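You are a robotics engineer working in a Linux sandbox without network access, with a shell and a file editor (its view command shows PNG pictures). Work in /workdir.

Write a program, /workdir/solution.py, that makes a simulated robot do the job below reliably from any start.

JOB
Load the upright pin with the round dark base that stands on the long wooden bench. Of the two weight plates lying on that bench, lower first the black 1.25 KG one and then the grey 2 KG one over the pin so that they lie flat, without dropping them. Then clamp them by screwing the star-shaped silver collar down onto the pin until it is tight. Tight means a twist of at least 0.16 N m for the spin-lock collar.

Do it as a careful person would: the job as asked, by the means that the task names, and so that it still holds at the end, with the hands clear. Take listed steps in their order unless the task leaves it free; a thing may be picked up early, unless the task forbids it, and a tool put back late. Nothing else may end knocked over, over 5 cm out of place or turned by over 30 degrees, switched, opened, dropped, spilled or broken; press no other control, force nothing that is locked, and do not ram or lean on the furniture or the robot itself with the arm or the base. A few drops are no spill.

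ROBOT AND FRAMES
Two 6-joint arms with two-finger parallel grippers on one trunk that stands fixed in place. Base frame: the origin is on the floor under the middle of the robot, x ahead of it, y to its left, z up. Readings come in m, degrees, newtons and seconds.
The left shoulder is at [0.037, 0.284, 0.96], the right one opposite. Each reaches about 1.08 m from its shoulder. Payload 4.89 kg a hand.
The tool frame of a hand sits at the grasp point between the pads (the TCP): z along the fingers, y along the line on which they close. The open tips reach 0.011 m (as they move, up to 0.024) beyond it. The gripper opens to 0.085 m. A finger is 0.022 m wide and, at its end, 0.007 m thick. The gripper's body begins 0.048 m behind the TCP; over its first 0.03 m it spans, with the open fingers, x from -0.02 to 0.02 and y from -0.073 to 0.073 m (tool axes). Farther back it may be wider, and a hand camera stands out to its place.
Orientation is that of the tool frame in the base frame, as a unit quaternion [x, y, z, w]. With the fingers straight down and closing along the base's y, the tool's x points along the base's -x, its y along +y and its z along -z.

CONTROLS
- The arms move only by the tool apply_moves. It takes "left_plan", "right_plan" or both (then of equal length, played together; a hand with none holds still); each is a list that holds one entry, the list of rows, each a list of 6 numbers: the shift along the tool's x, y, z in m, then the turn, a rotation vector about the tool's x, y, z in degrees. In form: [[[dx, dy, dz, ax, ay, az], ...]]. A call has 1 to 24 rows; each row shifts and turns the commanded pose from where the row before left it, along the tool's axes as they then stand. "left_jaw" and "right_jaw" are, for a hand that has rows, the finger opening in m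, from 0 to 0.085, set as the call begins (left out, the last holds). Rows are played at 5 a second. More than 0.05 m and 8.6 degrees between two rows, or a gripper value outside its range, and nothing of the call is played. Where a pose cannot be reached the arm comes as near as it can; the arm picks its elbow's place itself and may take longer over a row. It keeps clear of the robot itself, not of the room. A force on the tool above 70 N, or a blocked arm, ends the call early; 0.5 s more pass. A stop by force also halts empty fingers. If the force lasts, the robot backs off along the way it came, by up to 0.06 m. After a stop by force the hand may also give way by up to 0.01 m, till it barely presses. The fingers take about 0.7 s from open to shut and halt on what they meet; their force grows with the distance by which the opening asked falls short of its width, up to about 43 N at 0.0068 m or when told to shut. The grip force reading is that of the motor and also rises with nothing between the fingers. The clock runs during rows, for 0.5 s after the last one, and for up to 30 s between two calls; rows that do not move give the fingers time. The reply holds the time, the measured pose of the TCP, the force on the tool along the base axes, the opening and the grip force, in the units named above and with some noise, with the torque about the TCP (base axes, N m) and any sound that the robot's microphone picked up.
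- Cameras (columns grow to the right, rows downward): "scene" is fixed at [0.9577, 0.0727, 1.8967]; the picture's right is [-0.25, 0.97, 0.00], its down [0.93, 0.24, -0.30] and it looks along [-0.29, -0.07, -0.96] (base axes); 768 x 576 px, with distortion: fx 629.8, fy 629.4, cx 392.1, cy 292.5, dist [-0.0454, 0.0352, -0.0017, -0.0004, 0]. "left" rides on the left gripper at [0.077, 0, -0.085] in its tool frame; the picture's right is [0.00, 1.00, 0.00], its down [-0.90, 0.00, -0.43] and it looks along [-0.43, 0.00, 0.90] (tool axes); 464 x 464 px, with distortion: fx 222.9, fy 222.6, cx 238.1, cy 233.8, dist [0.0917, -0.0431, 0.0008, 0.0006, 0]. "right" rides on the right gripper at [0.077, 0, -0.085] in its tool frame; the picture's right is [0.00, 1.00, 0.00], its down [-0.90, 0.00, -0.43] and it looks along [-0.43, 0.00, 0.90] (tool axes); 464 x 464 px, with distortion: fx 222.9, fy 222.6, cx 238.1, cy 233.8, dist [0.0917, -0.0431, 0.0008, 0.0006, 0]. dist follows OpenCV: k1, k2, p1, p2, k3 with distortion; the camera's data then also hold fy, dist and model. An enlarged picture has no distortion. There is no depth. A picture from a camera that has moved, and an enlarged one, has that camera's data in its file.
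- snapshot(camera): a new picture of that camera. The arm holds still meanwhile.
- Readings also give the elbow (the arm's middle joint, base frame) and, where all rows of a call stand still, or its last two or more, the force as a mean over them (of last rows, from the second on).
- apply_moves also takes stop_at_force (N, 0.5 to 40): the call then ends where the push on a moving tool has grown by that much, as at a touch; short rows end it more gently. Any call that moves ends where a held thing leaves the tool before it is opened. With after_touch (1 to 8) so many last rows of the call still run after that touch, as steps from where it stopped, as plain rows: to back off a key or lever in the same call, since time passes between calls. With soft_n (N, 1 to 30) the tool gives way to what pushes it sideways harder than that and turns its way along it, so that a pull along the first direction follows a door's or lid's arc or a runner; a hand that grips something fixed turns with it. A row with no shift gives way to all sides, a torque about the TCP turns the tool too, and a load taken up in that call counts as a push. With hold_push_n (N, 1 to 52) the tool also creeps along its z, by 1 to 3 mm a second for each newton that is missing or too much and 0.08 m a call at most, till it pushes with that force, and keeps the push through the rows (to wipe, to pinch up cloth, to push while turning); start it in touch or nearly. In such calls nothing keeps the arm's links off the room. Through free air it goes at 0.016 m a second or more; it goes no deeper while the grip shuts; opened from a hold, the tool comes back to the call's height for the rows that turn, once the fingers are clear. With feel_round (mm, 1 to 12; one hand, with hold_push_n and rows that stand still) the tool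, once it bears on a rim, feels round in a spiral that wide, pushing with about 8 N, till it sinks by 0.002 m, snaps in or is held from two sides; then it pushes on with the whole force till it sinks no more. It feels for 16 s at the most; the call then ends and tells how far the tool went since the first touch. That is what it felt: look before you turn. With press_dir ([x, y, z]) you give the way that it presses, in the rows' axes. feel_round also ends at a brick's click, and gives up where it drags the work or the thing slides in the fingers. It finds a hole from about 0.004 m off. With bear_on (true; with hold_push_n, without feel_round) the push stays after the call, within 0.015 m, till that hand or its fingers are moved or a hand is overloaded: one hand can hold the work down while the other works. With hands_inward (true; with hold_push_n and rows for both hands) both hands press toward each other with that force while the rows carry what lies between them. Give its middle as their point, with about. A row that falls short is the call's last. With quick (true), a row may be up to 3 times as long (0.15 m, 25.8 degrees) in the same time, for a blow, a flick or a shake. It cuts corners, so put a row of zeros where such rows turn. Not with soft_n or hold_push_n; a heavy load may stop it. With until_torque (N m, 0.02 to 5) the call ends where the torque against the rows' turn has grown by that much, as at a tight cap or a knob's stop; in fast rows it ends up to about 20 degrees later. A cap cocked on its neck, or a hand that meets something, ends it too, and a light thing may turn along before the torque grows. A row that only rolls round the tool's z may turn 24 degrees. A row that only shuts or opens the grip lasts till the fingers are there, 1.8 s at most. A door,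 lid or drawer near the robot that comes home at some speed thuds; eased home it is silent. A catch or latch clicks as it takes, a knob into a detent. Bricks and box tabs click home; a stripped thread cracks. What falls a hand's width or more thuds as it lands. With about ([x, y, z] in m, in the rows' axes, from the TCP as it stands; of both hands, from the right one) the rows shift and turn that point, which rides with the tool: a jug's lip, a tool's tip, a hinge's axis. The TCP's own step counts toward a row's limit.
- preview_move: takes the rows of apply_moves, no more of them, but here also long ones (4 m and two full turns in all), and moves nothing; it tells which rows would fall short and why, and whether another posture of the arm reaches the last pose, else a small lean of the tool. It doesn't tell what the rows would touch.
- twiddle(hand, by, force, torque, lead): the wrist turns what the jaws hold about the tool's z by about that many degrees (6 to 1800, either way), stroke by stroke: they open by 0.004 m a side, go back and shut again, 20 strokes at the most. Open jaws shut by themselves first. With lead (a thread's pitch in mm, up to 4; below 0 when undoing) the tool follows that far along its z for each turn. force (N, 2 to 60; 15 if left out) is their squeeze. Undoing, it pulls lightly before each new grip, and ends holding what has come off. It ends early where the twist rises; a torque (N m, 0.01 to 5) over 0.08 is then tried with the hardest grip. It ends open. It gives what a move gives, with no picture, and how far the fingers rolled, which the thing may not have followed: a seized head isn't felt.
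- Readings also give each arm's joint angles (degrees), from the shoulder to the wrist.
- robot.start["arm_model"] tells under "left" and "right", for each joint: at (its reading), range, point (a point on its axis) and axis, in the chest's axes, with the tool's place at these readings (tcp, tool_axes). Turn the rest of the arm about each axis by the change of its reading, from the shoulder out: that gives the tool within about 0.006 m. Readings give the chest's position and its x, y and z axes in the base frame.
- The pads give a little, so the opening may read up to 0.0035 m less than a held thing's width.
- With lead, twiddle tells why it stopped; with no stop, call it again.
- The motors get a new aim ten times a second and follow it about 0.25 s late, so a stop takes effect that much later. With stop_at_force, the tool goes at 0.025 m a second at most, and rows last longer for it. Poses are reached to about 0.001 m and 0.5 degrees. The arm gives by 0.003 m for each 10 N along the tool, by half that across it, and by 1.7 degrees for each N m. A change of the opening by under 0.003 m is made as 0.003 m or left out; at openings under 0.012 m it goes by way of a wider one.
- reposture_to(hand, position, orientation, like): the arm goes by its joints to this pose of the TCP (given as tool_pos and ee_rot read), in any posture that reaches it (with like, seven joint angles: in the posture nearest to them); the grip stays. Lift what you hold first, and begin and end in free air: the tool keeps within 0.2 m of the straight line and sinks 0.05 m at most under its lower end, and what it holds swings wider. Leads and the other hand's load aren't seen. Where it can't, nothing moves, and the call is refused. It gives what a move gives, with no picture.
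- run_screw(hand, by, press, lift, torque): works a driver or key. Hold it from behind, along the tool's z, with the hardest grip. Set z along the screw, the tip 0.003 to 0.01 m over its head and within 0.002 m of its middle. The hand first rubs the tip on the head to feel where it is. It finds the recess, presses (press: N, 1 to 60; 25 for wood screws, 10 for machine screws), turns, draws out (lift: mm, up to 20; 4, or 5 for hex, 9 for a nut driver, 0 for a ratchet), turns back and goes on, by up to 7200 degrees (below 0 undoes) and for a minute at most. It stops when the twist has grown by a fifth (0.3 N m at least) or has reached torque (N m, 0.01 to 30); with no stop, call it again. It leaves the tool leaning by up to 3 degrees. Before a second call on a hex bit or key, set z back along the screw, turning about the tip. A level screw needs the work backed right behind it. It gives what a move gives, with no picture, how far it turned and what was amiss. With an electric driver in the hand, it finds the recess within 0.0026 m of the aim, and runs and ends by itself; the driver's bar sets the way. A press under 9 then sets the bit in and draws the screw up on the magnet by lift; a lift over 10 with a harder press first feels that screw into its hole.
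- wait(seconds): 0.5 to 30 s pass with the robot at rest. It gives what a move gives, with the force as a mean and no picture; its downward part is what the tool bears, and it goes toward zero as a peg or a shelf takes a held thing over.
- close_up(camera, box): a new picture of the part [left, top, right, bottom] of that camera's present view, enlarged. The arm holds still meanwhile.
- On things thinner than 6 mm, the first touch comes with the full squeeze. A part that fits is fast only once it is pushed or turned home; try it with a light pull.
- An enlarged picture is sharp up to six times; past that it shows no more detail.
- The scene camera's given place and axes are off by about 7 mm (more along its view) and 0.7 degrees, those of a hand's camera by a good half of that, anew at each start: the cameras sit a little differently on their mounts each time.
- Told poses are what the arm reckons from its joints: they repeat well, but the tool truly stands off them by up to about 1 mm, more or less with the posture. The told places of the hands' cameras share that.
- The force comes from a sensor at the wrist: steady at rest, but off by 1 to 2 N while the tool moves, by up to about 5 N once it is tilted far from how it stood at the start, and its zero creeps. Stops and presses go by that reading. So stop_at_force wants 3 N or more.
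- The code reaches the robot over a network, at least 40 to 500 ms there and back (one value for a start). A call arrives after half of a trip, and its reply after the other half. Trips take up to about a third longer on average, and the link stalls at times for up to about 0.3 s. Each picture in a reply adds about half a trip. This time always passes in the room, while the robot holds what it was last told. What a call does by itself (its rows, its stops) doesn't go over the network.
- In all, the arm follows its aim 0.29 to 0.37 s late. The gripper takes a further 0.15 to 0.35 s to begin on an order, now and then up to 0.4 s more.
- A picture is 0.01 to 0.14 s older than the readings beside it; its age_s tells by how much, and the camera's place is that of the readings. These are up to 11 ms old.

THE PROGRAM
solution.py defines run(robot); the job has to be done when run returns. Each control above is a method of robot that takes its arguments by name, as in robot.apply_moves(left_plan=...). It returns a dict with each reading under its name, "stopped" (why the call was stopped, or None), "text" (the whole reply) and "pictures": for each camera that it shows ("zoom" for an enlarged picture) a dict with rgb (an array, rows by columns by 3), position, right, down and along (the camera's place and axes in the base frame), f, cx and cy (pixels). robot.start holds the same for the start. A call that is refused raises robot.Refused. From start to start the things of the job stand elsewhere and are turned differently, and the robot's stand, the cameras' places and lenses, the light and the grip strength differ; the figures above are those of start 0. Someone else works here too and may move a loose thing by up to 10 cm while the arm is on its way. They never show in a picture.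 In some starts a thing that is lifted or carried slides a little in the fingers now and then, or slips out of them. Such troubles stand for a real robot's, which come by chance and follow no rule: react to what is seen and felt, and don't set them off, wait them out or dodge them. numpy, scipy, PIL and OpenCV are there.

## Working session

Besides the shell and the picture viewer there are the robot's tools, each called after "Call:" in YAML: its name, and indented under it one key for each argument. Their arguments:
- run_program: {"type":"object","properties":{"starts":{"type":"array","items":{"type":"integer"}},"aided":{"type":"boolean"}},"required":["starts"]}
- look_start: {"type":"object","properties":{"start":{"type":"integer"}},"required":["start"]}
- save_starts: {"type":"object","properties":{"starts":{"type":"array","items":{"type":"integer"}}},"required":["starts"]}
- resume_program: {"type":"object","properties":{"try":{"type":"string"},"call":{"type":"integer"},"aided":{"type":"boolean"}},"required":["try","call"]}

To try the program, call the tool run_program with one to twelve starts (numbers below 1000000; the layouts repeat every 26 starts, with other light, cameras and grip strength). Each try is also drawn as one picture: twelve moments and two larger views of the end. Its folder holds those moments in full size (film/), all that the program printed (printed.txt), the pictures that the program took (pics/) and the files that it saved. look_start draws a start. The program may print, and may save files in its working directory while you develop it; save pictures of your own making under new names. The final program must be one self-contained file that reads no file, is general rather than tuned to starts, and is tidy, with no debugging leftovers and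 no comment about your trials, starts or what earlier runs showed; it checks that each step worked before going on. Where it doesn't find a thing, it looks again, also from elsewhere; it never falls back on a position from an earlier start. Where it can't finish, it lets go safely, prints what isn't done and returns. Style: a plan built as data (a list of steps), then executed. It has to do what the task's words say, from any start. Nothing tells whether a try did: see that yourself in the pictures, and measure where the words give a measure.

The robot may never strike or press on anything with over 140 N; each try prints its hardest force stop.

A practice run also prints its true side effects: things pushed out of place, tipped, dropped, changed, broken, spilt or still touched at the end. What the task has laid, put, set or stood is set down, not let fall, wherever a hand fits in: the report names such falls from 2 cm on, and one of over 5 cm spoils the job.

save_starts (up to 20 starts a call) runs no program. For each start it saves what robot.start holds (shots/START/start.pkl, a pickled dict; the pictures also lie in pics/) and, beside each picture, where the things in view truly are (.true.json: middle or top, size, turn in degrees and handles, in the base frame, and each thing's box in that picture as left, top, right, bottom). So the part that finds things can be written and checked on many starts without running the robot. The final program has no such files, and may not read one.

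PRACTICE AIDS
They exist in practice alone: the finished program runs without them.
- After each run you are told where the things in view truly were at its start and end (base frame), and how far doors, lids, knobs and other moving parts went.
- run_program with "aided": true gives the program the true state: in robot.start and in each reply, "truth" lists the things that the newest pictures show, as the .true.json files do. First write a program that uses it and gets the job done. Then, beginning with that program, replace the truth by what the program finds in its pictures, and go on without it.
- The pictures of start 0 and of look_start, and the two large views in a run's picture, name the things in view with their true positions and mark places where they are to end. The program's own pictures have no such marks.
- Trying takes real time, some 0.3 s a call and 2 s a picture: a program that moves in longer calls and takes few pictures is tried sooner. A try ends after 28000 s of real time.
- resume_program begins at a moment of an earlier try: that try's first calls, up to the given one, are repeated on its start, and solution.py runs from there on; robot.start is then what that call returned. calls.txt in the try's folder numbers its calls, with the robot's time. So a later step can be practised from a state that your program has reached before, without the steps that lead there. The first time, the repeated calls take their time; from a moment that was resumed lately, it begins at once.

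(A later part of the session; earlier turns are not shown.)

```bash
cd /workdir; cat src/d_fit.py src/e_room.py
```

```text
# ---------------------------------------------------------------- measuring

# A shape is made of circles (radius, height over the thing's foot). Its tone tells whether its
# outline is darker (1) or brighter (-1) inside; with tone 0 the circles themselves are edges.
Shape = namedtuple("Shape", "circles tone")
Edges = namedtuple("Edges", "view offsets normals pixels")

TIP = Shape([(0.01185, PIN_HEIGHT - 0.0004)], -1)
COLLAR = Shape([(0.0134, COLLAR_HEIGHT), (0.0196, COLLAR_HEIGHT)], 0)
BASE = Shape([(RADIUS["pin"] - 0.0005, 0.0), (RADIUS["pin"] - 0.0005, BASE_HEIGHT)], 1)


def plate_shape(name, lift=0.0):
    return Shape([(RADIUS[name] - inset, lift + share * PLATE_HEIGHT)
                  for inset, share in ((0.0022, 0.07), (0.0002, 0.5), (0.0022, 0.93))], 1)


def seat_height(count):
    """How high over the bench the next thing comes to lie on a pin with so many plates."""
    return BASE_HEIGHT + count * PLATE_HEIGHT


def stack_shape(count):
    """The outline of the pin with so many plates on it."""
    plates = [plate_shape(name, seat_height(i)) for i, name in enumerate(PLATES[:count])]
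    return Shape([circle for shape in plates or [BASE] for circle in shape.circles], 1)


def expected_edges(view, shape, foot):
    """Points of the shape's edges, from its foot, and the edges' normals in the picture."""
    ways = heading(np.arange(0, 360, 5.0))
    circles = np.array([r * ways + z * UP for r, z in shape.circles])
    pixels = view.project(foot + circles)
    if shape.tone:
        normals = ways[:, :2]
        outermost = (pixels.reshape(-1, 2) @ normals.T).argmax(0)
        return circles.reshape(-1, 3)[outermost], normals
    tangents = np.roll(pixels, 1, 1) - np.roll(pixels, -1, 1)
    return circles.reshape(-1, 3), unit(tangents[..., ::-1] * (1, -1)).reshape(-1, 2)


def rise(step, shape):
    """How strongly a change of colour speaks for an edge of the shape."""
    return shape.tone * step[..., 0] if shape.tone else np.abs(step).mean(-1)


def search(views, shape, guess, reach):
    """The place within reach of a guess at which the shape's edges show best."""
    cell = max(reach / 40, 0.03 * shape.circles[0][0])
    feet = Grid(guess, reach, cell).points(guess[2]).reshape(-1, 1, 3)
    score = np.zeros(len(feet))
    for view in views:
        offsets, normals = (a[::2] for a in expected_edges(view, shape, guess))
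        span = max(1.5, cell * view.scale(guess))
        light = np.log(cv2.GaussianBlur(view.rgb, (0, 0), 0.4 * span) + 15.0)
        pixels = view.project(feet + offsets)
        step = view.sample(pixels + span * normals, light) - view.sample(pixels - span * normals, light)
        score += (np.clip(rise(step, shape) / 0.5, 0, 1) * view.shows(pixels)).mean(1)
    return feet[score.argmax(), 0]


def trace(view, shape, foot, window):
    """The edges that the picture shows within window (m) of where the shape's are expected."""
    offsets, normals = expected_edges(view, shape, foot)
    pixels = view.project(foot + offsets)
    half = max(2, int(window * view.scale(foot)))
    across = np.arange(-half - 2, half + 2.1, 0.5)
    profile = view.sample(pixels[:, None] + across[:, None] * normals[:, None])
    slope = rise(ndimage.gaussian_filter1d(np.sqrt(profile), 2.0, axis=1, order=1), shape)
    row, best = np.arange(len(pixels)), slope[:, 4:-4].argmax(1) + 4
    before, peak, after = (slope[row, best + k] for k in (-1, 0, 1))
    shift = across[best] + 0.25 * np.clip((after - before) / np.maximum(2 * peak - before - after, 1e-6), -1, 1)
    good = (peak > 0.08) & (peak >= np.maximum(before, after)) & view.shows(pixels, half)
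    return Edges(view, offsets[good], normals[good], (pixels + shift[:, None] * normals)[good])


def misfit(edges, foot, view=None):
    """How far (m) each traced edge lies from where it would be with the thing at foot."""
    view = view or edges.view
    return dot(edges.pixels - view.project(foot + edges.offsets), edges.normals) / view.scale(foot)


def solve(residuals, count, tolerance):
    """The few small numbers that fit best, with little regard for outliers."""
    return least_squares(residuals, np.zeros(count), loss="soft_l1", f_scale=tolerance, x_scale=0.001).x


def locate(views, shape, guess, reach):
    """Where the shape's foot is, and how much of it (1 for the whole) bears this out."""
    foot = search(views, shape, guess, reach)
    windows = (0.004, 0.003, 0.002) if shape.tone > 0 else (0.0012, 0.0009, 0.0009)
    for window in np.maximum(windows, 2.1 / views[0].scale(foot)):
        traced = [trace(view, shape, foot, window) for view in views]
        if sum(len(edges.pixels) for edges in traced) < 10:
            return foot, 0.0
        shift = solve(lambda x: np.concatenate([misfit(e, foot + at_height(x, 0)) for e in traced]), 2, window / 4)
        foot = foot + at_height(shift, 0)
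    close = sum(np.sum(np.abs(misfit(edges, foot)) < 0.6 * window) for edges in traced)
    return foot, close / len(expected_edges(views[0], shape, foot)[0])


def calibrate(views, shape, guess):
    """The error of a camera's mount, and the foot of a thing, from several views of it."""
    feet, error = [search([view], shape, guess, 0.025) for view in views], np.zeros(6)
    start = np.median(feet, 0)
    for window in (0.005, 0.002, 0.002):
        traced = [trace(view.corrected(error), shape, foot, window) for view, foot in zip(views, feet)]

        def misfits(x):
            return [misfit(edges, start + x[6:9], view.corrected(x[:6])) - x[9] for edges, view in zip(traced, views)]

        doubt = np.array([0.004] * 3 + [0.007] * 3 + [0.1, 0.1, 0.02, 0.0003])
        x = solve(lambda x: np.concatenate(misfits(x) + [0.001 * x / doubt]), 10, 0.0003)
        error, feet = x[:6], [start + x[6:9]] * len(views)
    if min(np.sum(np.abs(m) < 0.0006) for m in misfits(x)) < 36:
        raise Setback("the views of the pin's base do not agree")
    return error, feet[0]


def lug_heading(view, foot):
    """The heading, modulo 60 degrees, in which one of the collar's lugs points."""
    angles = np.arange(0, 360, 2.0)
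    ring = heading(angles) * np.arange(0.024, 0.030, 0.0005)[:, None, None]
    busy = np.sqrt(ndimage.gaussian_gradient_magnitude(shade(view.rgb), 1.5))
    around = view.sample(view.project(foot + ring + UP * 0.015), busy).mean(0)
    return float(np.degrees(np.angle(np.sum(around * np.exp(6j * np.radians(angles)))))) / 6


class Eyes:
    """The hand cameras."""

    def __init__(self, rig):
        self.rig = rig
        self.errors = {hand: np.zeros(6) for hand in HANDS}
        self.last_wide = {}

    def wide(self, hand):
        view = View(self.rig.call("snapshot", camera=hand)["pictures"][hand])
        self.last_wide[hand] = view, self.rig.pose(hand)
        return view.corrected(self.errors[hand])

    def close(self, hand, target, half):
        """An enlarged picture that shows half (m) around a point."""
        (view, then), now = self.last_wide[hand], self.rig.pose(hand)
        view, turn = copy(view), now.axes @ then.axes.T
        view.origin, view.axes = now.at + turn @ (view.origin - then.at), turn @ view.axes
        size = min(view.rgb.shape[:2])
        half = np.clip(half * view.scale(target), size / 12, size / 2 - 2)
        middle = np.clip(view.project(target), half + 1, size - half - 1)
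        box = [float(v) for v in (*(middle - half), *(middle + half))]
        return View(self.rig.call("close_up", camera=hand, box=box)["pictures"]["zoom"]).corrected(self.errors[hand])


def viewpoint(hand, target, distance):
    """A pose within reach that points at a target and lets the camera look steeply down on it."""
    way = arm_posture(hand, Pose(target, 0.0, -UP))[1]
    options = []
    for roll in (0, 70, -70, 110, -110, 140, -140):
        for tilt in (0, 8, 16, 24, 32):
            along = tipped(way, tilt)
            pose = Pose(target - distance * along, way + roll, along)
            sight = unit(target - pose.balls()[-1])
            slant = np.degrees(np.arccos(-sight[2]))
            options.append((1e4 * shortfall(hand, pose) + max(slant, 27.0) + abs(roll) / 30 + tilt / 10, pose))
    return min(options, key=lambda option: option[0])[1]


def calibration_poses(hand, target):
    """Poses that point at a target from different sides, distances and rolls of the wrist."""
    way = arm_posture(hand, Pose(target, 0.0, -UP))[1]
    poses = []
    for roll, distance, tilt, swing in ((110, 0.21, 22, 0), (0, 0.16, 28, 55), (0, 0.20, 25, 0),
                                        (0, 0.16, 28, -55), (-110, 0.15, 22, 0)):
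        options = [Pose(target - distance * along, way + roll, along) for ease in np.linspace(0, 1, 9)
                   for along in [tipped(way + swing * (1 - ease), tilt + 15 * ease)]]
        poses.append(min(options, key=lambda pose: shortfall(hand, pose)))
    return poses


# ---------------------------------------------------------------- the bench

MAP = Grid((0.85, 0.0), np.array([0.38, 0.86]), 0.002)
Sighting = namedtuple("Sighting", "merit foot brightness")


def distinct(sightings):
    """The best sighting of each place that the arms can work at, best first."""
    kept = []
    for sighting in sorted(sightings, key=lambda s: -s.merit):
        if sighting.foot[0] < 1.08 and all(apart(sighting.foot, other.foot) > 0.04 for other in kept):
            kept.append(sighting)
    return kept


class Survey:
    """What a picture from high up shows of the bench: bare wood, and things that lie on it."""

    def __init__(self, view, bench):
        self.view, self.bench = view, bench
        self.rgb, self.seen = view.from_above(MAP, bench)
        self.light = shade(self.rgb)
        self.sharp = ndimage.gaussian_gradient_magnitude(self.light, 0.8) > 0.05
        self.wood = self._bare_wood()

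    def _bare_wood(self):
        smooth = cv2.GaussianBlur(self.rgb, (0, 0), 1.0)
        colour, light = tint(smooth), shade(smooth)
        fine = np.abs(self.light - cv2.GaussianBlur(self.light, (0, 0), 2.5))
        even = self.seen & (cv2.medianBlur(np.clip(fine * 1500, 0, 255).astype(np.uint8), 11) < 30)
        plain = even & (colour.sum(-1) > 0.3) & (light > 4.3)
        if plain.sum() < 3000:
            raise Setback("the bench is not in view")
        shadow = np.median(light[plain]) - light
        alike = np.linalg.norm(colour - np.median(colour[plain], 0), axis=-1) < 0.2 + 0.2 * np.maximum(shadow, 0)
        alike &= self.seen & (shadow < 0.9)
        core = ndimage.binary_opening(alike & even, iterations=4)
        labels, count = ndimage.label(core)
        sizes = ndimage.sum(core, labels, range(count + 1))
        return alike & ndimage.binary_dilation(hull(sizes[labels] > 0.1 * sizes.max()), iterations=2)

    def discs(self, shape):
        """Dark round things of a shape."""
        white, radius = np.median(self.light[self.wood]), max(shape.circles)[0]
        dark = MAP.ring_mean(self.seen & (self.light < white - 0.5), 0.5 * radius, 0.9 * radius)
        free = MAP.ring_mean(self.wood, 1.2 * radius, 1.45 * radius)
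        found = []
        for _, xy in MAP.peaks(dark * np.sqrt(np.maximum(free, 0)), 0.45, 1.5 * radius, 5):
            foot, merit = locate([self.view], shape, at_height(xy, self.bench), 0.025)
            if merit > 0.7:
                face = np.abs(MAP.distance_to(foot) - 0.65 * radius) < 0.2 * radius
                found.append(Sighting(merit, foot, np.median(self.light[face]) - white))
        return found

    def glints(self):
        """Glinting things of the collar's size that lie by themselves."""
        score = MAP.ring_mean(self.sharp, 0.008, 0.019) * MAP.ring_mean(self.sharp, 0.019, 0.029)
        score *= MAP.ring_mean(self.wood & ~self.sharp, 0.040, 0.047)
        slant = 0.6 * COLLAR_HEIGHT / (self.view.origin[2] - self.bench)
        return [Sighting(merit, at_height(xy + slant * (self.view.origin[:2] - xy), self.bench), 0.0)
                for merit, xy in MAP.peaks(score, 0.5, 0.04, 3)]

    def clutter(self, bodies):
        """The cells hidden by other things than these bodies; soft stains and shadows do not count."""
        known, eye = np.zeros(MAP.shape, np.uint8), self.view.origin
        for body in bodies:
            spread = (eye[2] - self.bench) / (eye[2] - body.top)
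            ends = (MAP.index(p)[::-1].tolist() for p in (body.at, eye + spread * (body.at - eye)))
            cv2.line(known, *ends, 1, int(2 * (spread * body.radius + 0.009) / MAP.cell))
        other = self.seen & ~self.wood & (known == 0)
        return ndimage.binary_dilation(ndimage.binary_propagation(other & self.sharp, mask=other))


def identify(surveys, loaded, last_pin):
    """The things' places, if the surveys show the pin with so many plates and the others beside it."""
    pins, plates = (distinct(sighting for survey in surveys for sighting in survey.discs(shape))
                    for shape in (stack_shape(loaded), plate_shape("grey")))
    if last_pin is not None:
        pins = sorted((pin for pin in pins if apart(pin.foot, last_pin) < 0.14), key=lambda pin: pin.brightness)
    plates = [plate for plate in plates if pins and apart(plate.foot, pins[0].foot) > 0.06][:2 - loaded]
    if not pins or len(plates) < 2 - loaded:
        return None
    found = pins[:1] + sorted(plates, key=lambda plate: plate.brightness)
    found += distinct(sighting for survey in surveys for sighting in survey.glints())
    return {name: sighting.foot for name, sighting in zip(("pin", *PLATES[loaded:], "collar"), found)}


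Body = namedtuple("Body", "name at radius top")
MARGIN, CLUTTER_HEIGHT = 0.010, 0.06


def bodies_of(places, loaded):
    """The things as upright cylinders."""
    sizes = [(name, RADIUS[name], PLATE_HEIGHT) for name in PLATES[loaded:]]
    sizes += [("collar", RADIUS["collar"], COLLAR_HEIGHT), ("pin", PIN_RADIUS, PIN_HEIGHT),
              ("pin", RADIUS["black" if loaded else "pin"], seat_height(loaded))]
    return [Body(name, places[name], radius, places[name][2] + height)
            for name, radius, height in sizes if name in places]


class Room:
    """The free room on the bench."""

    def __init__(self, surveys, bodies):
        self.bench, self.bodies = surveys[0].bench, bodies
        top = hull(np.any([survey.wood for survey in surveys], 0))
        free = np.any([survey.seen & ~survey.clutter(bodies) for survey in surveys], 0)
        self.inside = ndimage.distance_transform_edt(top) * MAP.cell
        self.clear = ndimage.distance_transform_edt(free | (self.inside < 0.012)) * MAP.cell

    def but(self, name, shift=None):
        """The room as it would be with a thing shifted, or gone."""
        room = copy(self)
        room.bodies = [body._replace(at=body.at + shift) if body.name == name else body
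                       for body in self.bodies if body.name != name or shift is not None]
        return room

    def crowding(self, feet, radius):
        """How far (m) upright cylinders with these feet intrude into the margin round other things."""
        gap = np.where(feet[..., 2] < self.bench + CLUTTER_HEIGHT, MAP.read(self.clear, feet) - radius, 1.0)
        for body in self.bodies:
            beside = np.linalg.norm((feet - body.at)[..., :2], axis=-1) - body.radius - radius
            gap = np.where(feet[..., 2] < body.top + 0.002, np.minimum(gap, beside), gap)
        return np.maximum(MARGIN - gap, 0)

    def gripper_crowding(self, pose):
        return self.crowding(pose.balls() - GRIPPER[:, 3:] * UP, GRIPPER[:, 3]).max(-1)

    def way_crowding(self, start, ends, radius):
        """The same for a round thing that is moved straight and low; it has to end well on the bench."""
        shares = np.linspace(0, 1, 13)[:, None, None]
        crowding = self.crowding(start + shares * (ends - start), radius)
        crowding = np.maximum(crowding[1:-1].max(0) - crowding[0], crowding[-1])
        return crowding + np.maximum(0.055 - MAP.read(self.inside, ends), 0)


# ---------------------------------------------------------------- planning

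HOVER = 0.110
CLAMP_TILT, CLAMP_GAP, CLAMP_GIVE, CARRY_HEIGHT = 15.0, 0.012, 0.015, 0.086
Route = namedtuple("Route", "pin spot axis")


def clamp_poses(name, foot, axis, gap):
    """The two open hands at a plate's rim, gap (m) short of touching it, the left one toward axis."""
    tilt = np.radians(CLAMP_TILT)
    corner = 0.011 * (np.cos(tilt) + np.sin(tilt))
    radius = np.sqrt(RADIUS[name] ** 2 - (JAW_OPEN / 2) ** 2) + corner + gap
    return {hand: Pose(foot - radius * heading(yaw) + (corner + 0.003) * UP, yaw, tipped(yaw, CLAMP_TILT))
            for hand, yaw in zip(HANDS, (axis - 180.0, axis))}


def clamp_trouble(room, name, feet, axes):
    """For each foot and axis, what speaks against clamping the plate there (m; MARGIN is too much)."""
    feet, trouble = feet[:, None], 0.0
    high = feet * (1, 1, 0) + UP * (room.bench + CARRY_HEIGHT)
    for hand in HANDS:
        trouble = np.maximum(trouble, room.gripper_crowding(clamp_poses(name, feet, axes, CLAMP_GAP)[hand]))
        for gap, lift in ((-CLAMP_GIVE, 0.0), (CLAMP_GAP, 0.01)):
            trouble = trouble + 20 * shortfall(hand, clamp_poses(name, high + lift * UP, axes, gap)[hand])
    return trouble


def plan_route(room, places, name):
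    """Where the pin and the plate have to stand, with least moving, for both hands to load it."""
    pin, plate, loaded = places["pin"], places[name], PLATES.index(name)
    axes = np.arange(45.0, 136.0, 5.0)
    pins = Grid(pin, 0.18, 0.01).points(pin[2]).reshape(-1, 3)
    spots = np.vstack([plate, Grid((0.8, 0.0), np.array([0.165, 0.39]), 0.015).points(plate[2]).reshape(-1, 3)])
    pin_way, spot_way = np.linalg.norm(pins - pin, axis=-1), np.linalg.norm(spots - plate, axis=-1)
    moved, staged = pin_way > 0.001, spot_way > 0.001

    rest, seats = room.but("pin").but(name), pins + UP * seat_height(loaded)
    at_pin = moved * room.but("pin").way_crowding(pin, pins, RADIUS["black" if loaded else "pin"])
    at_pin = np.maximum(at_pin, rest.crowding(seats, RADIUS[name]))
    at_pin = np.maximum(at_pin[:, None], clamp_trouble(rest, name, seats, axes))
    pin_costs = 40 * at_pin + (moved * (0.3 + 8 * pin_way))[:, None] + 0.0004 * np.abs(axes - 90)

    best = (np.inf, None, None)
    for i in np.argsort(pin_costs.min(1))[:40]:
        if pin_costs[i].min() < best[0]:
            rest = room.but("pin", pins[i] - pin).but(name)
            at_spot = staged * rest.way_crowding(plate, spots, RADIUS[name])
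            at_spot = np.maximum(at_spot[:, None], clamp_trouble(rest, name, spots, axes))
            costs = pin_costs[i] + 40 * at_spot + (staged * (0.05 + 0.3 * spot_way))[:, None]
            j, k = np.unravel_index(costs.argmin(), costs.shape)
            if costs[j, k] < best[0]:
                best = (costs[j, k], max(at_pin[i, k], at_spot[j, k]), Route(pins[i], spots[j], axes[k]))
    if best[1] > MARGIN:
        raise Setback(f"there is no room to take the {name} plate to the pin")
    return best[2]


# One hand's grips: the TCP's height over the thing's foot, how far it stands to the side and
# back along the fingers, the width that is felt, and the tilts that the hand may have.
Grip = namedtuple("Grip", "height side back width tilts")
THROUGH_THE_HOLE = Grip(0.020, 0.046, 0.0, 0.068, (0, 8))
GRIPS = {"black": THROUGH_THE_HOLE, "grey": THROUGH_THE_HOLE,
         "pin": Grip(0.062, 0.0, 0.004, 0.024, (0, 15, 30)),
         "collar": Grip(0.011, 0.0, 0.011, 0.0616, (0, 8, 15, 22, 30))}
ALL_YAWS = np.arange(0.0, 360.0, 10.0)


def grip_pose(name, foot, yaw, tilt):
    grip, along = GRIPS[name], tipped(yaw, tilt)
    return Pose(foot + grip.height * UP + grip.side * heading(yaw + 90.0) - grip.back * along, yaw, along)


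def grip_costs(room, hand, name, foot, yaws, tilt):
    """For each yaw, what speaks against that grip; 1 is too much."""
    pose = grip_pose(name, foot, yaws, tilt)
    high = pose.shifted(UP * np.maximum(room.bench + HOVER - pose.at[..., 2:], 0))
    roll = np.abs(wrap(yaws - arm_posture(hand, pose)[1]))
    return (0.7 * room.but(name).gripper_crowding(pose) / MARGIN + tilt / 200 + roll / 2000
            + 1000 * np.maximum(shortfall(hand, pose), shortfall(hand, high)))


def best_grip(name, yaws, costs, hands=HANDS):
    """The hand, yaw and tilt for which costs(hand, tilt) is lowest."""
    cost, *grip = min((cost, hand, yaw, tilt) for hand in hands for tilt in GRIPS[name].tilts
                      for cost, yaw in zip(costs(hand, tilt), yaws))
    if cost >= 1:
        raise Setback(f"no grip reaches the {name}")
    return grip
```

```bash
cd /workdir; cat src/f_clamp.py src/g_job.py src/h_plan.py; cat dev/build.sh dev/spy.py
```

```text
# ---------------------------------------------------------------- two hands on a plate

SQUEEZE, ARM_STIFFNESS = 45.0, 3400.0
# Where to try the hole next, round the expected place of the pin.
PROBES = [np.zeros(3)] + [r * heading(a) for r, n in ((0.0035, 6), (0.007, 12)) for a in np.arange(n) * 360.0 / n]


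class Clamp:
    """A plate pressed between both open hands, which stand at its rim when this is made."""

    def __init__(self, rig, name, axis):
        self.rig, self.name, self.way = rig, name, heading(axis)
        self.poses = clamp_poses(name, np.zeros(3), axis, 0.0)
        self.zeros = {hand: rig.force(hand) for hand in HANDS}

    def _felt(self):
        """The plate's foot, how far the hands stand from their places on it, the squeeze, the load."""
        left, right = (self.rig.pose(hand).at - self.poses[hand].at for hand in HANDS)
        on_left, on_right = (self.rig.force(hand) - self.zeros[hand] for hand in HANDS)
        return (left + right) / 2, left - right, (on_left - on_right) @ self.way / 2, -(on_left + on_right)[2]

    @property
    def foot(self):
        return self._felt()[0]

    def bears_plate(self):
        """Whether the plate's whole weight hangs on the hands."""
        return abs(self._felt()[3] - WEIGHT[self.name]) < 4.0

    def is_shut(self):
        _, skew, squeeze, _ = self._felt()
        return squeeze > 0.6 * SQUEEZE and abs(skew @ self.way + 0.0035) < 0.005

    def _shift(self, shift, spread, step):
        count = int(np.linalg.norm([shift, spread]) / step) + 3
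        self.rig.play({hand: [[*((shift + side * spread) / count @ self.poses[hand].axes).tolist(), 0, 0, 0]] * count
                       for hand, side in HANDS.items()}, rest=2)

    def nudge(self, foot, wanted=SQUEEZE):
        """Move the plate toward a place, while the hands keep their squeeze and stay opposite."""
        now, skew, squeeze, _ = self._felt()
        across = np.cross(UP, self.way)
        spread = np.clip((squeeze - wanted) / ARM_STIFFNESS, -0.004, 0.004) * self.way
        self._shift(foot - now, spread - 0.35 * (skew @ across) * across - 0.5 * skew[2] * UP, 0.02)

    def carry(self, foot):
        """Move the plate through free air."""
        for _ in range(16):
            if not self.is_shut():
                raise Setback(f"the {self.name} plate has slipped")
            way = foot - self.foot
            if np.linalg.norm(way) < 0.0008:
                break
            self.nudge(self.foot + way * min(1.0, 0.06 / np.linalg.norm(way)))

    def pick_up(self, foot):
        self._shift(np.zeros(3), -(CLAMP_GAP - 0.001) * self.way, 0.006)
        for _ in range(5):
            self.nudge(foot)
        if not self.is_shut():
            raise Setback(f"the {self.name} plate is not between the hands")
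        for height in (0.004, 0.005, 0.006, 0.010, 0.012):
            self.nudge(foot + height * UP)
        if not self.bears_plate():
            raise Setback(f"what was lifted does not weigh as the {self.name} plate does")

    def _sinks(self, foot, heights):
        """Lower the plate by these heights over a place. Tells whether it met nothing."""
        for height in heights:
            self.nudge(foot + height * UP)
            if not self.bears_plate():
                return False
        return True

    def thread(self, pin):
        """Bring the plate's hole over the pin's tip."""
        for probe in PROBES:
            self.carry(pin + probe + (PIN_HEIGHT + 0.004) * UP)
            if self._sinks(pin + probe, PIN_HEIGHT - np.array([0.0, 0.002, 0.004, 0.007])):
                return
            self.carry(pin + probe + (PIN_HEIGHT + 0.004) * UP)
        raise Setback(f"the {self.name} plate does not go over the pin")

    def set_down(self, z):
        """Lower the plate till it rests. Tells whether it then lies level at the height z."""
        place = at_height(self.foot, z)
        self._sinks(place, np.arange(0.004, self.foot[2] - z, 0.015)[::-1])
        for _ in range(8):
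            foot, skew, _, load = self._felt()
            if load < 3.0:
                return abs(foot[2] - z) < 0.004 and abs(skew[2]) < 0.004
            self.nudge(at_height(place, foot[2] - 0.002))
        return False

    def release(self):
        foot = self.foot
        for share in (0.7, 0.4, 0.1, 0.0):
            self.nudge(foot, min(self._felt()[2], share * SQUEEZE))
        self._shift(np.zeros(3), 0.010 * self.way, 0.005)


# ---------------------------------------------------------------- the job

PARK = {hand: Pose(np.array([0.45, 0.45 * side, 1.10]), 0.0, -UP) for hand, side in HANDS.items()}
OUTLOOKS = [(0.72, 0.25), (0.66, 0.45), (0.80, 0.17)]
LOW_LIFT = 0.008
THREAD_START, THREAD_END = 0.061, 0.052  # the collar's foot over the bench
STROKE, SCREW_PRESS, SCREW_OPENING, TIGHT_TWIST = 60.0, 0.0008, 0.0598, 0.24
LUGS = 60.0 * np.arange(6)


class Job:
    """What is known of the things, and the ways to handle them."""

    def __init__(self, robot):
        self.rig = Rig(robot)
        self.eyes = Eyes(self.rig)
        self.bench, self.places, self.room = BENCH_HEIGHT, {}, None
        self.loaded = self.offered = 0  # plates on the pin, and plates that were brought over it
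        self.collar_height = THREAD_START

    # -- moving

    def go(self, aims):
        """Lead hands to their aims over all that stands on the bench; a hand with no aim parks."""
        poses, high = {hand: self.rig.pose(hand) for hand in HANDS}, self.bench + HOVER
        low = {hand: pose.at_height(high) for hand, pose in poses.items() if pose.at[2] < high - 0.004}
        if low:
            self.rig.move(low, step=0.015)
        self.rig.move({**PARK, **aims}, rest=2)

    def descend(self, aims):
        """Come down to the aims from straight above."""
        self.go({hand: aim.at_height(max(self.bench + HOVER, aim.at[2] + 0.03)) for hand, aim in aims.items()})
        if self.rig.move(aims, step=0.005, stop_at_force=6):
            raise Setback("a hand met something on its way down")
        self.rig.settle(aims)

    def shut(self, hand, name, opening=0.0):
        self.rig.jaws([hand], opening)
        self.check_grip(hand, name)

    def check_grip(self, hand, name):
        if abs(self.rig.width(hand) - GRIPS[name].width) > 0.005:
            raise Setback(f"the {name} is not in the fingers as it should be")

    def touch_down(self, hand, depth, force):
        """Lower the hand till the push on it has grown by force. Tells whether it has."""
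        return self.rig.move({hand: self.rig.pose(hand).shifted(-depth * UP)}, step=0.0015, stop_at_force=force)

    def let_go(self):
        self.rig.jaws(HANDS, JAW_OPEN)
        self.go({})

    # -- looking

    def take_stock(self, first=0):
        """Find the things from high up, and from other places as long as some are missing."""
        surveys = []
        for x, y in np.roll(OUTLOOKS, -first, 0):
            self.go({hand: Pose(np.array([x, y * side, 1.20]), 0.0, tipped(0.0, 10.0)) for hand, side in HANDS.items()})
            surveys += [Survey(self.eyes.wide(hand), self.bench) for hand in HANDS]
            for loaded in range(self.loaded, self.offered + 1):
                places = identify(surveys, loaded, self.places.get("pin"))
                if places:
                    self.places, self.loaded, self.room = places, loaded, Room(surveys, bodies_of(places, loaded))
                    return
        raise Setback("the pin and the plates were not all found")

    def measure(self, hands, name, shape, guess, reach=0.02):
        """Measure a thing with the cameras of these hands, from where they are."""
        radius, height = np.max(shape.circles, 0)
        views = [self.eyes.close(hand, guess + height * UP, 1.25 * radius + reach) for hand in hands]
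        foot, merit = locate(views, shape, guess, reach)
        if merit < 0.55:
            raise Setback(f"the {name} is not where it was")
        return foot

    def look_at(self, target, distance):
        """Point the nearer hand at a target. Tells which hand that is."""
        hand = nearer_hand(target)
        self.go({hand: viewpoint(hand, target, distance)})
        return hand

    def find_plate(self, name):
        return self.measure([self.look_at(self.places[name], 0.17)], name, plate_shape(name), self.places[name])

    def find_pin(self):
        """The pin's foot, and that of its outline: plates lie round the pin with some play."""
        hand = self.look_at(self.places["pin"] + PIN_HEIGHT * UP, 0.12)
        outline = self.places["pin"] = self.measure([hand], "pin", stack_shape(self.loaded), self.places["pin"], 0.025)
        return self.measure([hand], "pin's tip", TIP, outline, 0.005) if self.loaded else outline, outline

    def find_collar(self, guess, reach):
        """The collar's foot, and the yaws in which the fingers close on two of its lugs."""
        top = guess + COLLAR_HEIGHT * UP
        view = self.eyes.close(self.look_at(top, 0.11), top, RADIUS["collar"] + reach)
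        foot, merit = locate([view], COLLAR, guess, reach)
        if merit < 0.65:
            raise Setback("the collar is not where it was")
        return foot, lug_heading(view, foot) + 90.0 + LUGS

    def calibrate_cameras(self):
        heights = []
        for hand in HANDS:
            self.eyes.errors[hand] = np.zeros(6)
            views = []
            for pose in calibration_poses(hand, self.places["pin"]):
                self.go({hand: pose})
                views.append(self.eyes.close(hand, self.places["pin"], 0.08))
            self.eyes.errors[hand], self.places["pin"] = calibrate(views, BASE, self.places["pin"])
            heights.append(self.places["pin"][2])
        self.bench = float(np.mean(heights))

    # -- the plates

    def relocate(self, name, goal):
        """With one hand, lift a plate or the pin a little and set it down elsewhere."""
        rig, foot = self.rig, self.find_pin()[0] if name == "pin" else self.find_plate(name)
        hand, yaw, tilt = best_grip(name, ALL_YAWS, lambda hand, tilt: np.max(
            [grip_costs(self.room, hand, name, place, ALL_YAWS, tilt) for place in np.linspace(foot, goal, 9)], 0))
        grip = grip_pose(name, foot, yaw, tilt)
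        self.descend({hand: grip})
        empty = rig.force(hand)[2]
        self.shut(hand, name)
        try:
            for step in (0.004, 0.002):
                rig.move({hand: grip.shifted(LOW_LIFT * UP)}, step=step, rest=2)
            rig.move({hand: grip.shifted(goal - foot + LOW_LIFT * UP)}, step=0.015, rest=2)
            self.check_grip(hand, name)
        finally:
            self.touch_down(hand, 0.025, max(empty - rig.force(hand)[2], 0) + 3)
        rig.jaws([hand], JAW_OPEN)
        self.room = self.room.but(name, goal - self.places[name])
        self.places[name] = goal

    def load(self, name):
        """Lay a plate over the pin, unless it is there already."""
        if self.loaded == PLATES.index(name):
            route = plan_route(self.room, self.places, name)
            for thing, goal in (("pin", route.pin), (name, route.spot)):
                if apart(self.places[thing], goal) > 0.001:
                    self.relocate(thing, goal)
            self.lay_on_pin(name, route.axis)
        self.find_pin()

    def lay_on_pin(self, name, axis):
        pin, outline = self.find_pin()
        poses = clamp_poses(name, self.places[name], axis, CLAMP_GAP)
        self.go({hand: pose.at_height(self.bench + HOVER) for hand, pose in poses.items()})
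        foot = self.measure(HANDS, name, plate_shape(name), self.places[name], 0.012)
        self.descend(clamp_poses(name, foot, axis, CLAMP_GAP))
        clamp = Clamp(self.rig, name, axis)
        try:
            clamp.pick_up(foot)
            clamp.carry(foot + CARRY_HEIGHT * UP)
            self.offered = self.loaded + 1
            clamp.carry(pin + CARRY_HEIGHT * UP)
            clamp.thread(pin - outline + self.measure(HANDS, "pin", stack_shape(self.loaded), outline, 0.008))
        except Setback:
            if clamp.is_shut() and clamp.foot[2] > self.bench + PIN_HEIGHT - 0.003:
                clamp.carry(at_height(clamp.foot, self.bench + CARRY_HEIGHT))
                clamp.carry(foot + CARRY_HEIGHT * UP)
            clamp.set_down(self.bench)
            clamp.release()
            raise
        lies_flat = clamp.set_down(self.bench + seat_height(self.loaded))
        clamp.release()
        if not lies_flat:
            raise Setback(f"the {name} plate did not come to lie flat")
        self.loaded += 1

    # -- the collar

    def set_collar(self):
        """Put the collar over the pin's tip and down to where the thread begins."""
        if "collar" not in self.places:
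            raise Setback("the collar was not found")
        rig, over = self.rig, self.find_pin()[0] + (PIN_HEIGHT + 0.010) * UP
        foot, yaws = self.find_collar(self.places["collar"], 0.02)

        def over_pin(hand, tilt):
            return grip_costs(self.room, hand, "collar", over, ALL_YAWS, tilt)

        hand, yaw, tilt = best_grip("collar", yaws, lambda hand, tilt: over_pin(hand, tilt).min()
                                    + grip_costs(self.room, hand, "collar", foot, yaws, tilt))
        grip = grip_pose("collar", foot, yaw, tilt)
        aim = grip_pose("collar", over, ALL_YAWS[over_pin(hand, tilt).argmin()], tilt)
        self.descend({hand: grip})
        self.shut(hand, "collar")
        try:
            rig.move({hand: grip.at_height(aim.at[2])}, step=0.015)
            rig.settle({hand: aim})
            self.check_grip(hand, "collar")
            held = self.measure([hand], "collar", COLLAR, over, 0.008)
            self.slip_on(hand, rig.pose(hand).shifted(over - held))
        except Setback:
            if rig.width(hand) > 0.04:
                self.go({hand: grip.at_height(aim.at[2])})
                self.touch_down(hand, aim.at[2] - grip.at[2] + 0.010, 3)
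            raise
        rig.jaws([hand], JAW_OPEN)

    def slip_on(self, hand, aim):
        """Lower the collar, which is 10 mm over the pin's tip at aim, onto the thread."""
        way = PIN_HEIGHT + 0.010 - THREAD_START
        for probe in PROBES:
            self.rig.settle({hand: aim.shifted(0.6 * probe)})
            self.touch_down(hand, way + 0.005, 4)
            self.check_grip(hand, "collar")
            if aim.at[2] - self.rig.pose(hand).at[2] > way - 0.009:
                return
            self.rig.move({hand: self.rig.pose(hand).at_height(aim.at[2])})
        raise Setback("the collar does not go over the pin")

    def tighten(self):
        """Screw the collar down, stroke by stroke, till a fresh grip finds it tight at once."""
        rig, hands = self.rig, HANDS
        foot, yaws = self.find_collar(self.places["pin"] + self.collar_height * UP, 0.02)
        for count in range(20):
            hand, yaw, tilt = best_grip("collar", yaws, lambda hand, tilt: np.max(
                [grip_costs(self.room, hand, "collar", foot, yaws - share * STROKE, tilt) for share in (0, 0.5, 1)], 0), hands)
            grip, hands = grip_pose("collar", foot, yaw, tilt), [hand]
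            (rig.settle if count else self.descend)({hand: grip})
            angle, twist = self.stroke(hand, grip, foot)
            pose = rig.pose(hand)
            foot = at_height(pose.at + GRIPS["collar"].back * pose.along, self.bench + self.collar_height)
            yaws = pose.yaw + LUGS
            rig.jaws(hands, JAW_OPEN)
            if twist > TIGHT_TWIST and angle < 8:
                if self.collar_height > THREAD_END + 0.003:
                    raise Setback("the collar has jammed above the plates")
                print(f"The collar is tight, at {twist:.2f} N m.")
                return
        raise Setback("the collar does not get tight")

    def stroke(self, hand, grip, foot):
        """Take the collar and turn it clockwise, more finely near its seat. Tells how far, and the twist."""
        rig = self.rig
        force, moment = rig.force(hand), rig.moment(hand)
        self.shut(hand, "collar", SCREW_OPENING)
        angle = twist = 0.0
        while angle < STROKE and twist <= TIGHT_TWIST:
            step = 5.0 if twist > TIGHT_TWIST / 2 or self.collar_height < THREAD_END + 0.0009 else 20.0
            sink = min(COLLAR_PITCH * step / 360, self.collar_height - THREAD_END)
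            down = -UP * (sink if angle else sink + SCREW_PRESS)
            path = [grip.turned(foot, -angle - share * step).shifted(share * down) for share in np.linspace(0, 1, 5)]
            rig.play({hand: rows_of(path)}, rest=3)
            angle, self.collar_height = angle + step, self.collar_height - sink
            twist = (rig.moment(hand) - moment + np.cross(path[-1].at - foot, rig.force(hand) - force))[2]
            log('   scr', angle, round(self.collar_height, 4), rig.pose(hand).at, rig.force(hand) - force, (rig.moment(hand) - moment).round(2), round(twist, 2))
        return angle, twist


# ---------------------------------------------------------------- the plan

Step = namedtuple("Step", "text action arguments")
PLAN = [
    Step("calibrate the hand cameras", Job.calibrate_cameras, ()),
    Step("lay the black 1.25 kg plate over the pin", Job.load, ("black",)),
    Step("lay the grey 2 kg plate over the pin", Job.load, ("grey",)),
    Step("put the collar on the pin", Job.set_collar, ()),
    Step("screw the collar tight", Job.tighten, ()),
]
ATTEMPTS = 6


def execute(job, step):
    """Try a step, each time after a new look at the bench. Tells whether it was done."""
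    for attempt in range(ATTEMPTS):
        try:
            if attempt:
                job.let_go()
            job.take_stock(attempt)
            step.action(job, *step.arguments)
            return True
        except Setback as setback:
            print(f"{step.text}: {setback}")
    return False


def run(robot):
    job = Job(robot)
    left = list(PLAN)
    while left and execute(job, left[0]):
        left.pop(0)
    try:
        job.let_go()
    except Setback as setback:
        print(f"the hands could not be taken clear: {setback}")
    print("Not done: " + "; ".join(step.text for step in left) if left else "Done.")
#!/bin/sh
# dev/build.sh            -> final program;  dev/build.sh dev/spy.py [...] -> with development additions
cd /workdir && cat src/*.py "$@" > solution.py && python -m py_compile solution.py && rm -rf __pycache__ && wc -l solution.py


# ---- development only
import pickle, builtins, time, traceback
np.set_printoptions(precision=4, suppress=True, linewidth=200)
_LOG=open('log.txt','w'); _T={'t':0,'n':0,'truth':{}}; _PICS=[]
def log(*a): builtins.print('%4d %6.1f'%(_T['n'],_T['t']),*a,file=_LOG,flush=True)
def print(*a): log('PRINT',*a); builtins.print(*a)
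_KEYS={'weight plate':'P','loading pin':'pin','spin-lock collar':'col'}
def _things(r): return [(_KEYS[t['name']],t['centre'],t['yaw'],t['tilt']) for t in r.get('truth') or [] if t['name'] in _KEYS]
_call=Rig.call
def _spy(self,control,**a):
    r=_call(self,control,**a); _T['n']+=1; _T['t']=r.get('time',_T['t']); _T['last']=r
    if control in('snapshot','close_up'):
        p=dict(list(r['pictures'].values())[0]); _T['things']=_things(r)
        _PICS.append(dict(n=_T['n'],control=control,hand=a['camera'],pic=p,things=_T['things'],step=_T.get('step'),ctx=_T.get('ctx'),err=_T['job'].eyes.errors.get(a['camera']),bench=_T['job'].bench,loaded=_T['job'].loaded))
    else:
        ex=[x[:170] for x in r['text'].split('\n') if not x.startswith(('left','right','chest','time','stops so far'))and x.strip()]
        if ex: log('  TEXT',ex)
    return r
Rig.call=_spy
def _near(p):
    ts=_T.get('things')
    if not ts: return ''
    return ' '.join('%s%s'%(t[0],np.round((np.array(p[:2])-t[1][:2])*1e3,1)) for t in ts if apart(p,t[1])<0.04)
_locate=locate
def locate(views,shape,guess,reach):
    f,m=_locate(views,shape,guess,reach)
    if not _T.get('survey'): log('  locate r%.3f n%d'%(shape.circles[0][0],len(views)),f,'m%.2f'%m,'moved',np.round((f-guess)[:2]*1e3,1),'err',_near(f))
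    return f,m
_ident=identify
def identify(surveys,loaded,last):
    _T['survey']=1
    try:
        r=_ident(surveys,loaded,last)
        f=lambda xs:' '.join('%.2f(%.3f,%.3f,%.1f)'%(x.merit,x.foot[0],x.foot[1],x.brightness) for x in distinct(xs)[:3])
        log('  identify',loaded,'ok' if r else 'NONE','pin',f(x for s in surveys for x in s.discs(stack_shape(loaded))),'| P',f(x for s in surveys for x in s.discs(plate_shape('grey'))),'| C',f(x for s in surveys for x in s.glints()))
    finally: _T['survey']=0
    return r
def _wrap(cls,name,after=None):
    f=getattr(cls,name)
    def g(self,*a,**k):
        if cls is Job: _T['job']=self
        old=_T.get('ctx'); _T['ctx']=name
        if not after: log(name,*[x for x in a if not isinstance(x,(dict,Pose))])
        try: r=f(self,*a,**k)
        finally: _T['ctx']=old
        if after: log('  '+name,*after(self,r,*a))
        return r
    setattr(cls,name,g)
for _n in('relocate','lay_on_pin','find_pin','find_plate','find_collar','slip_on','let_go'): _wrap(Job,_n)
_wrap(Job,'take_stock',lambda j,r,*a:(j.loaded,{k:v[:2].round(3).tolist() for k,v in j.places.items()},_T.get('things')))
_wrap(Job,'shut',lambda j,r,h,n,*o:(h,n,j.rig.width(h),j.rig.pose(h).at,j.rig.force(h)))
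_wrap(Job,'touch_down',lambda j,r,h,d,f:(r,round(f,1),j.rig.pose(h).at,j.rig.force(h),j.rig.width(h)))
_wrap(Clamp,'nudge',lambda c,r,*f:(lambda x:(x[0],np.round(x[1]*1e3,1),'F%.0f L%.1f'%x[2:]))(c._felt()))
for _n in('thread','set_down','release'): _wrap(Clamp,_n)
def _fn(name,show):
    f=globals()[name]
    def g(*a):
        r=f(*a); log('  '+name,*show(r)); return r
    globals()[name]=g
_fn('plan_route',lambda r:r); _fn('best_grip',lambda r:r)
_fn('calibrate',lambda r:(np.round(r[0][:3]*1e3,1),np.round(np.degrees(r[0][3:]),2),r[1],_near(r[1])))
_execute=execute
def execute(job,step):
    _T['step']=step.text; _T['job']=job; log('STEP',step.text); return _execute(job,step)
_run=run
def run(robot):
    try: _run(robot)
    except Exception: log(traceback.format_exc()); raise
    finally:
        pickle.dump(_PICS,open('data.pkl','wb'))
        log('END',_things(robot.snapshot(camera='scene')),_things(robot.snapshot(camera='left')))
```

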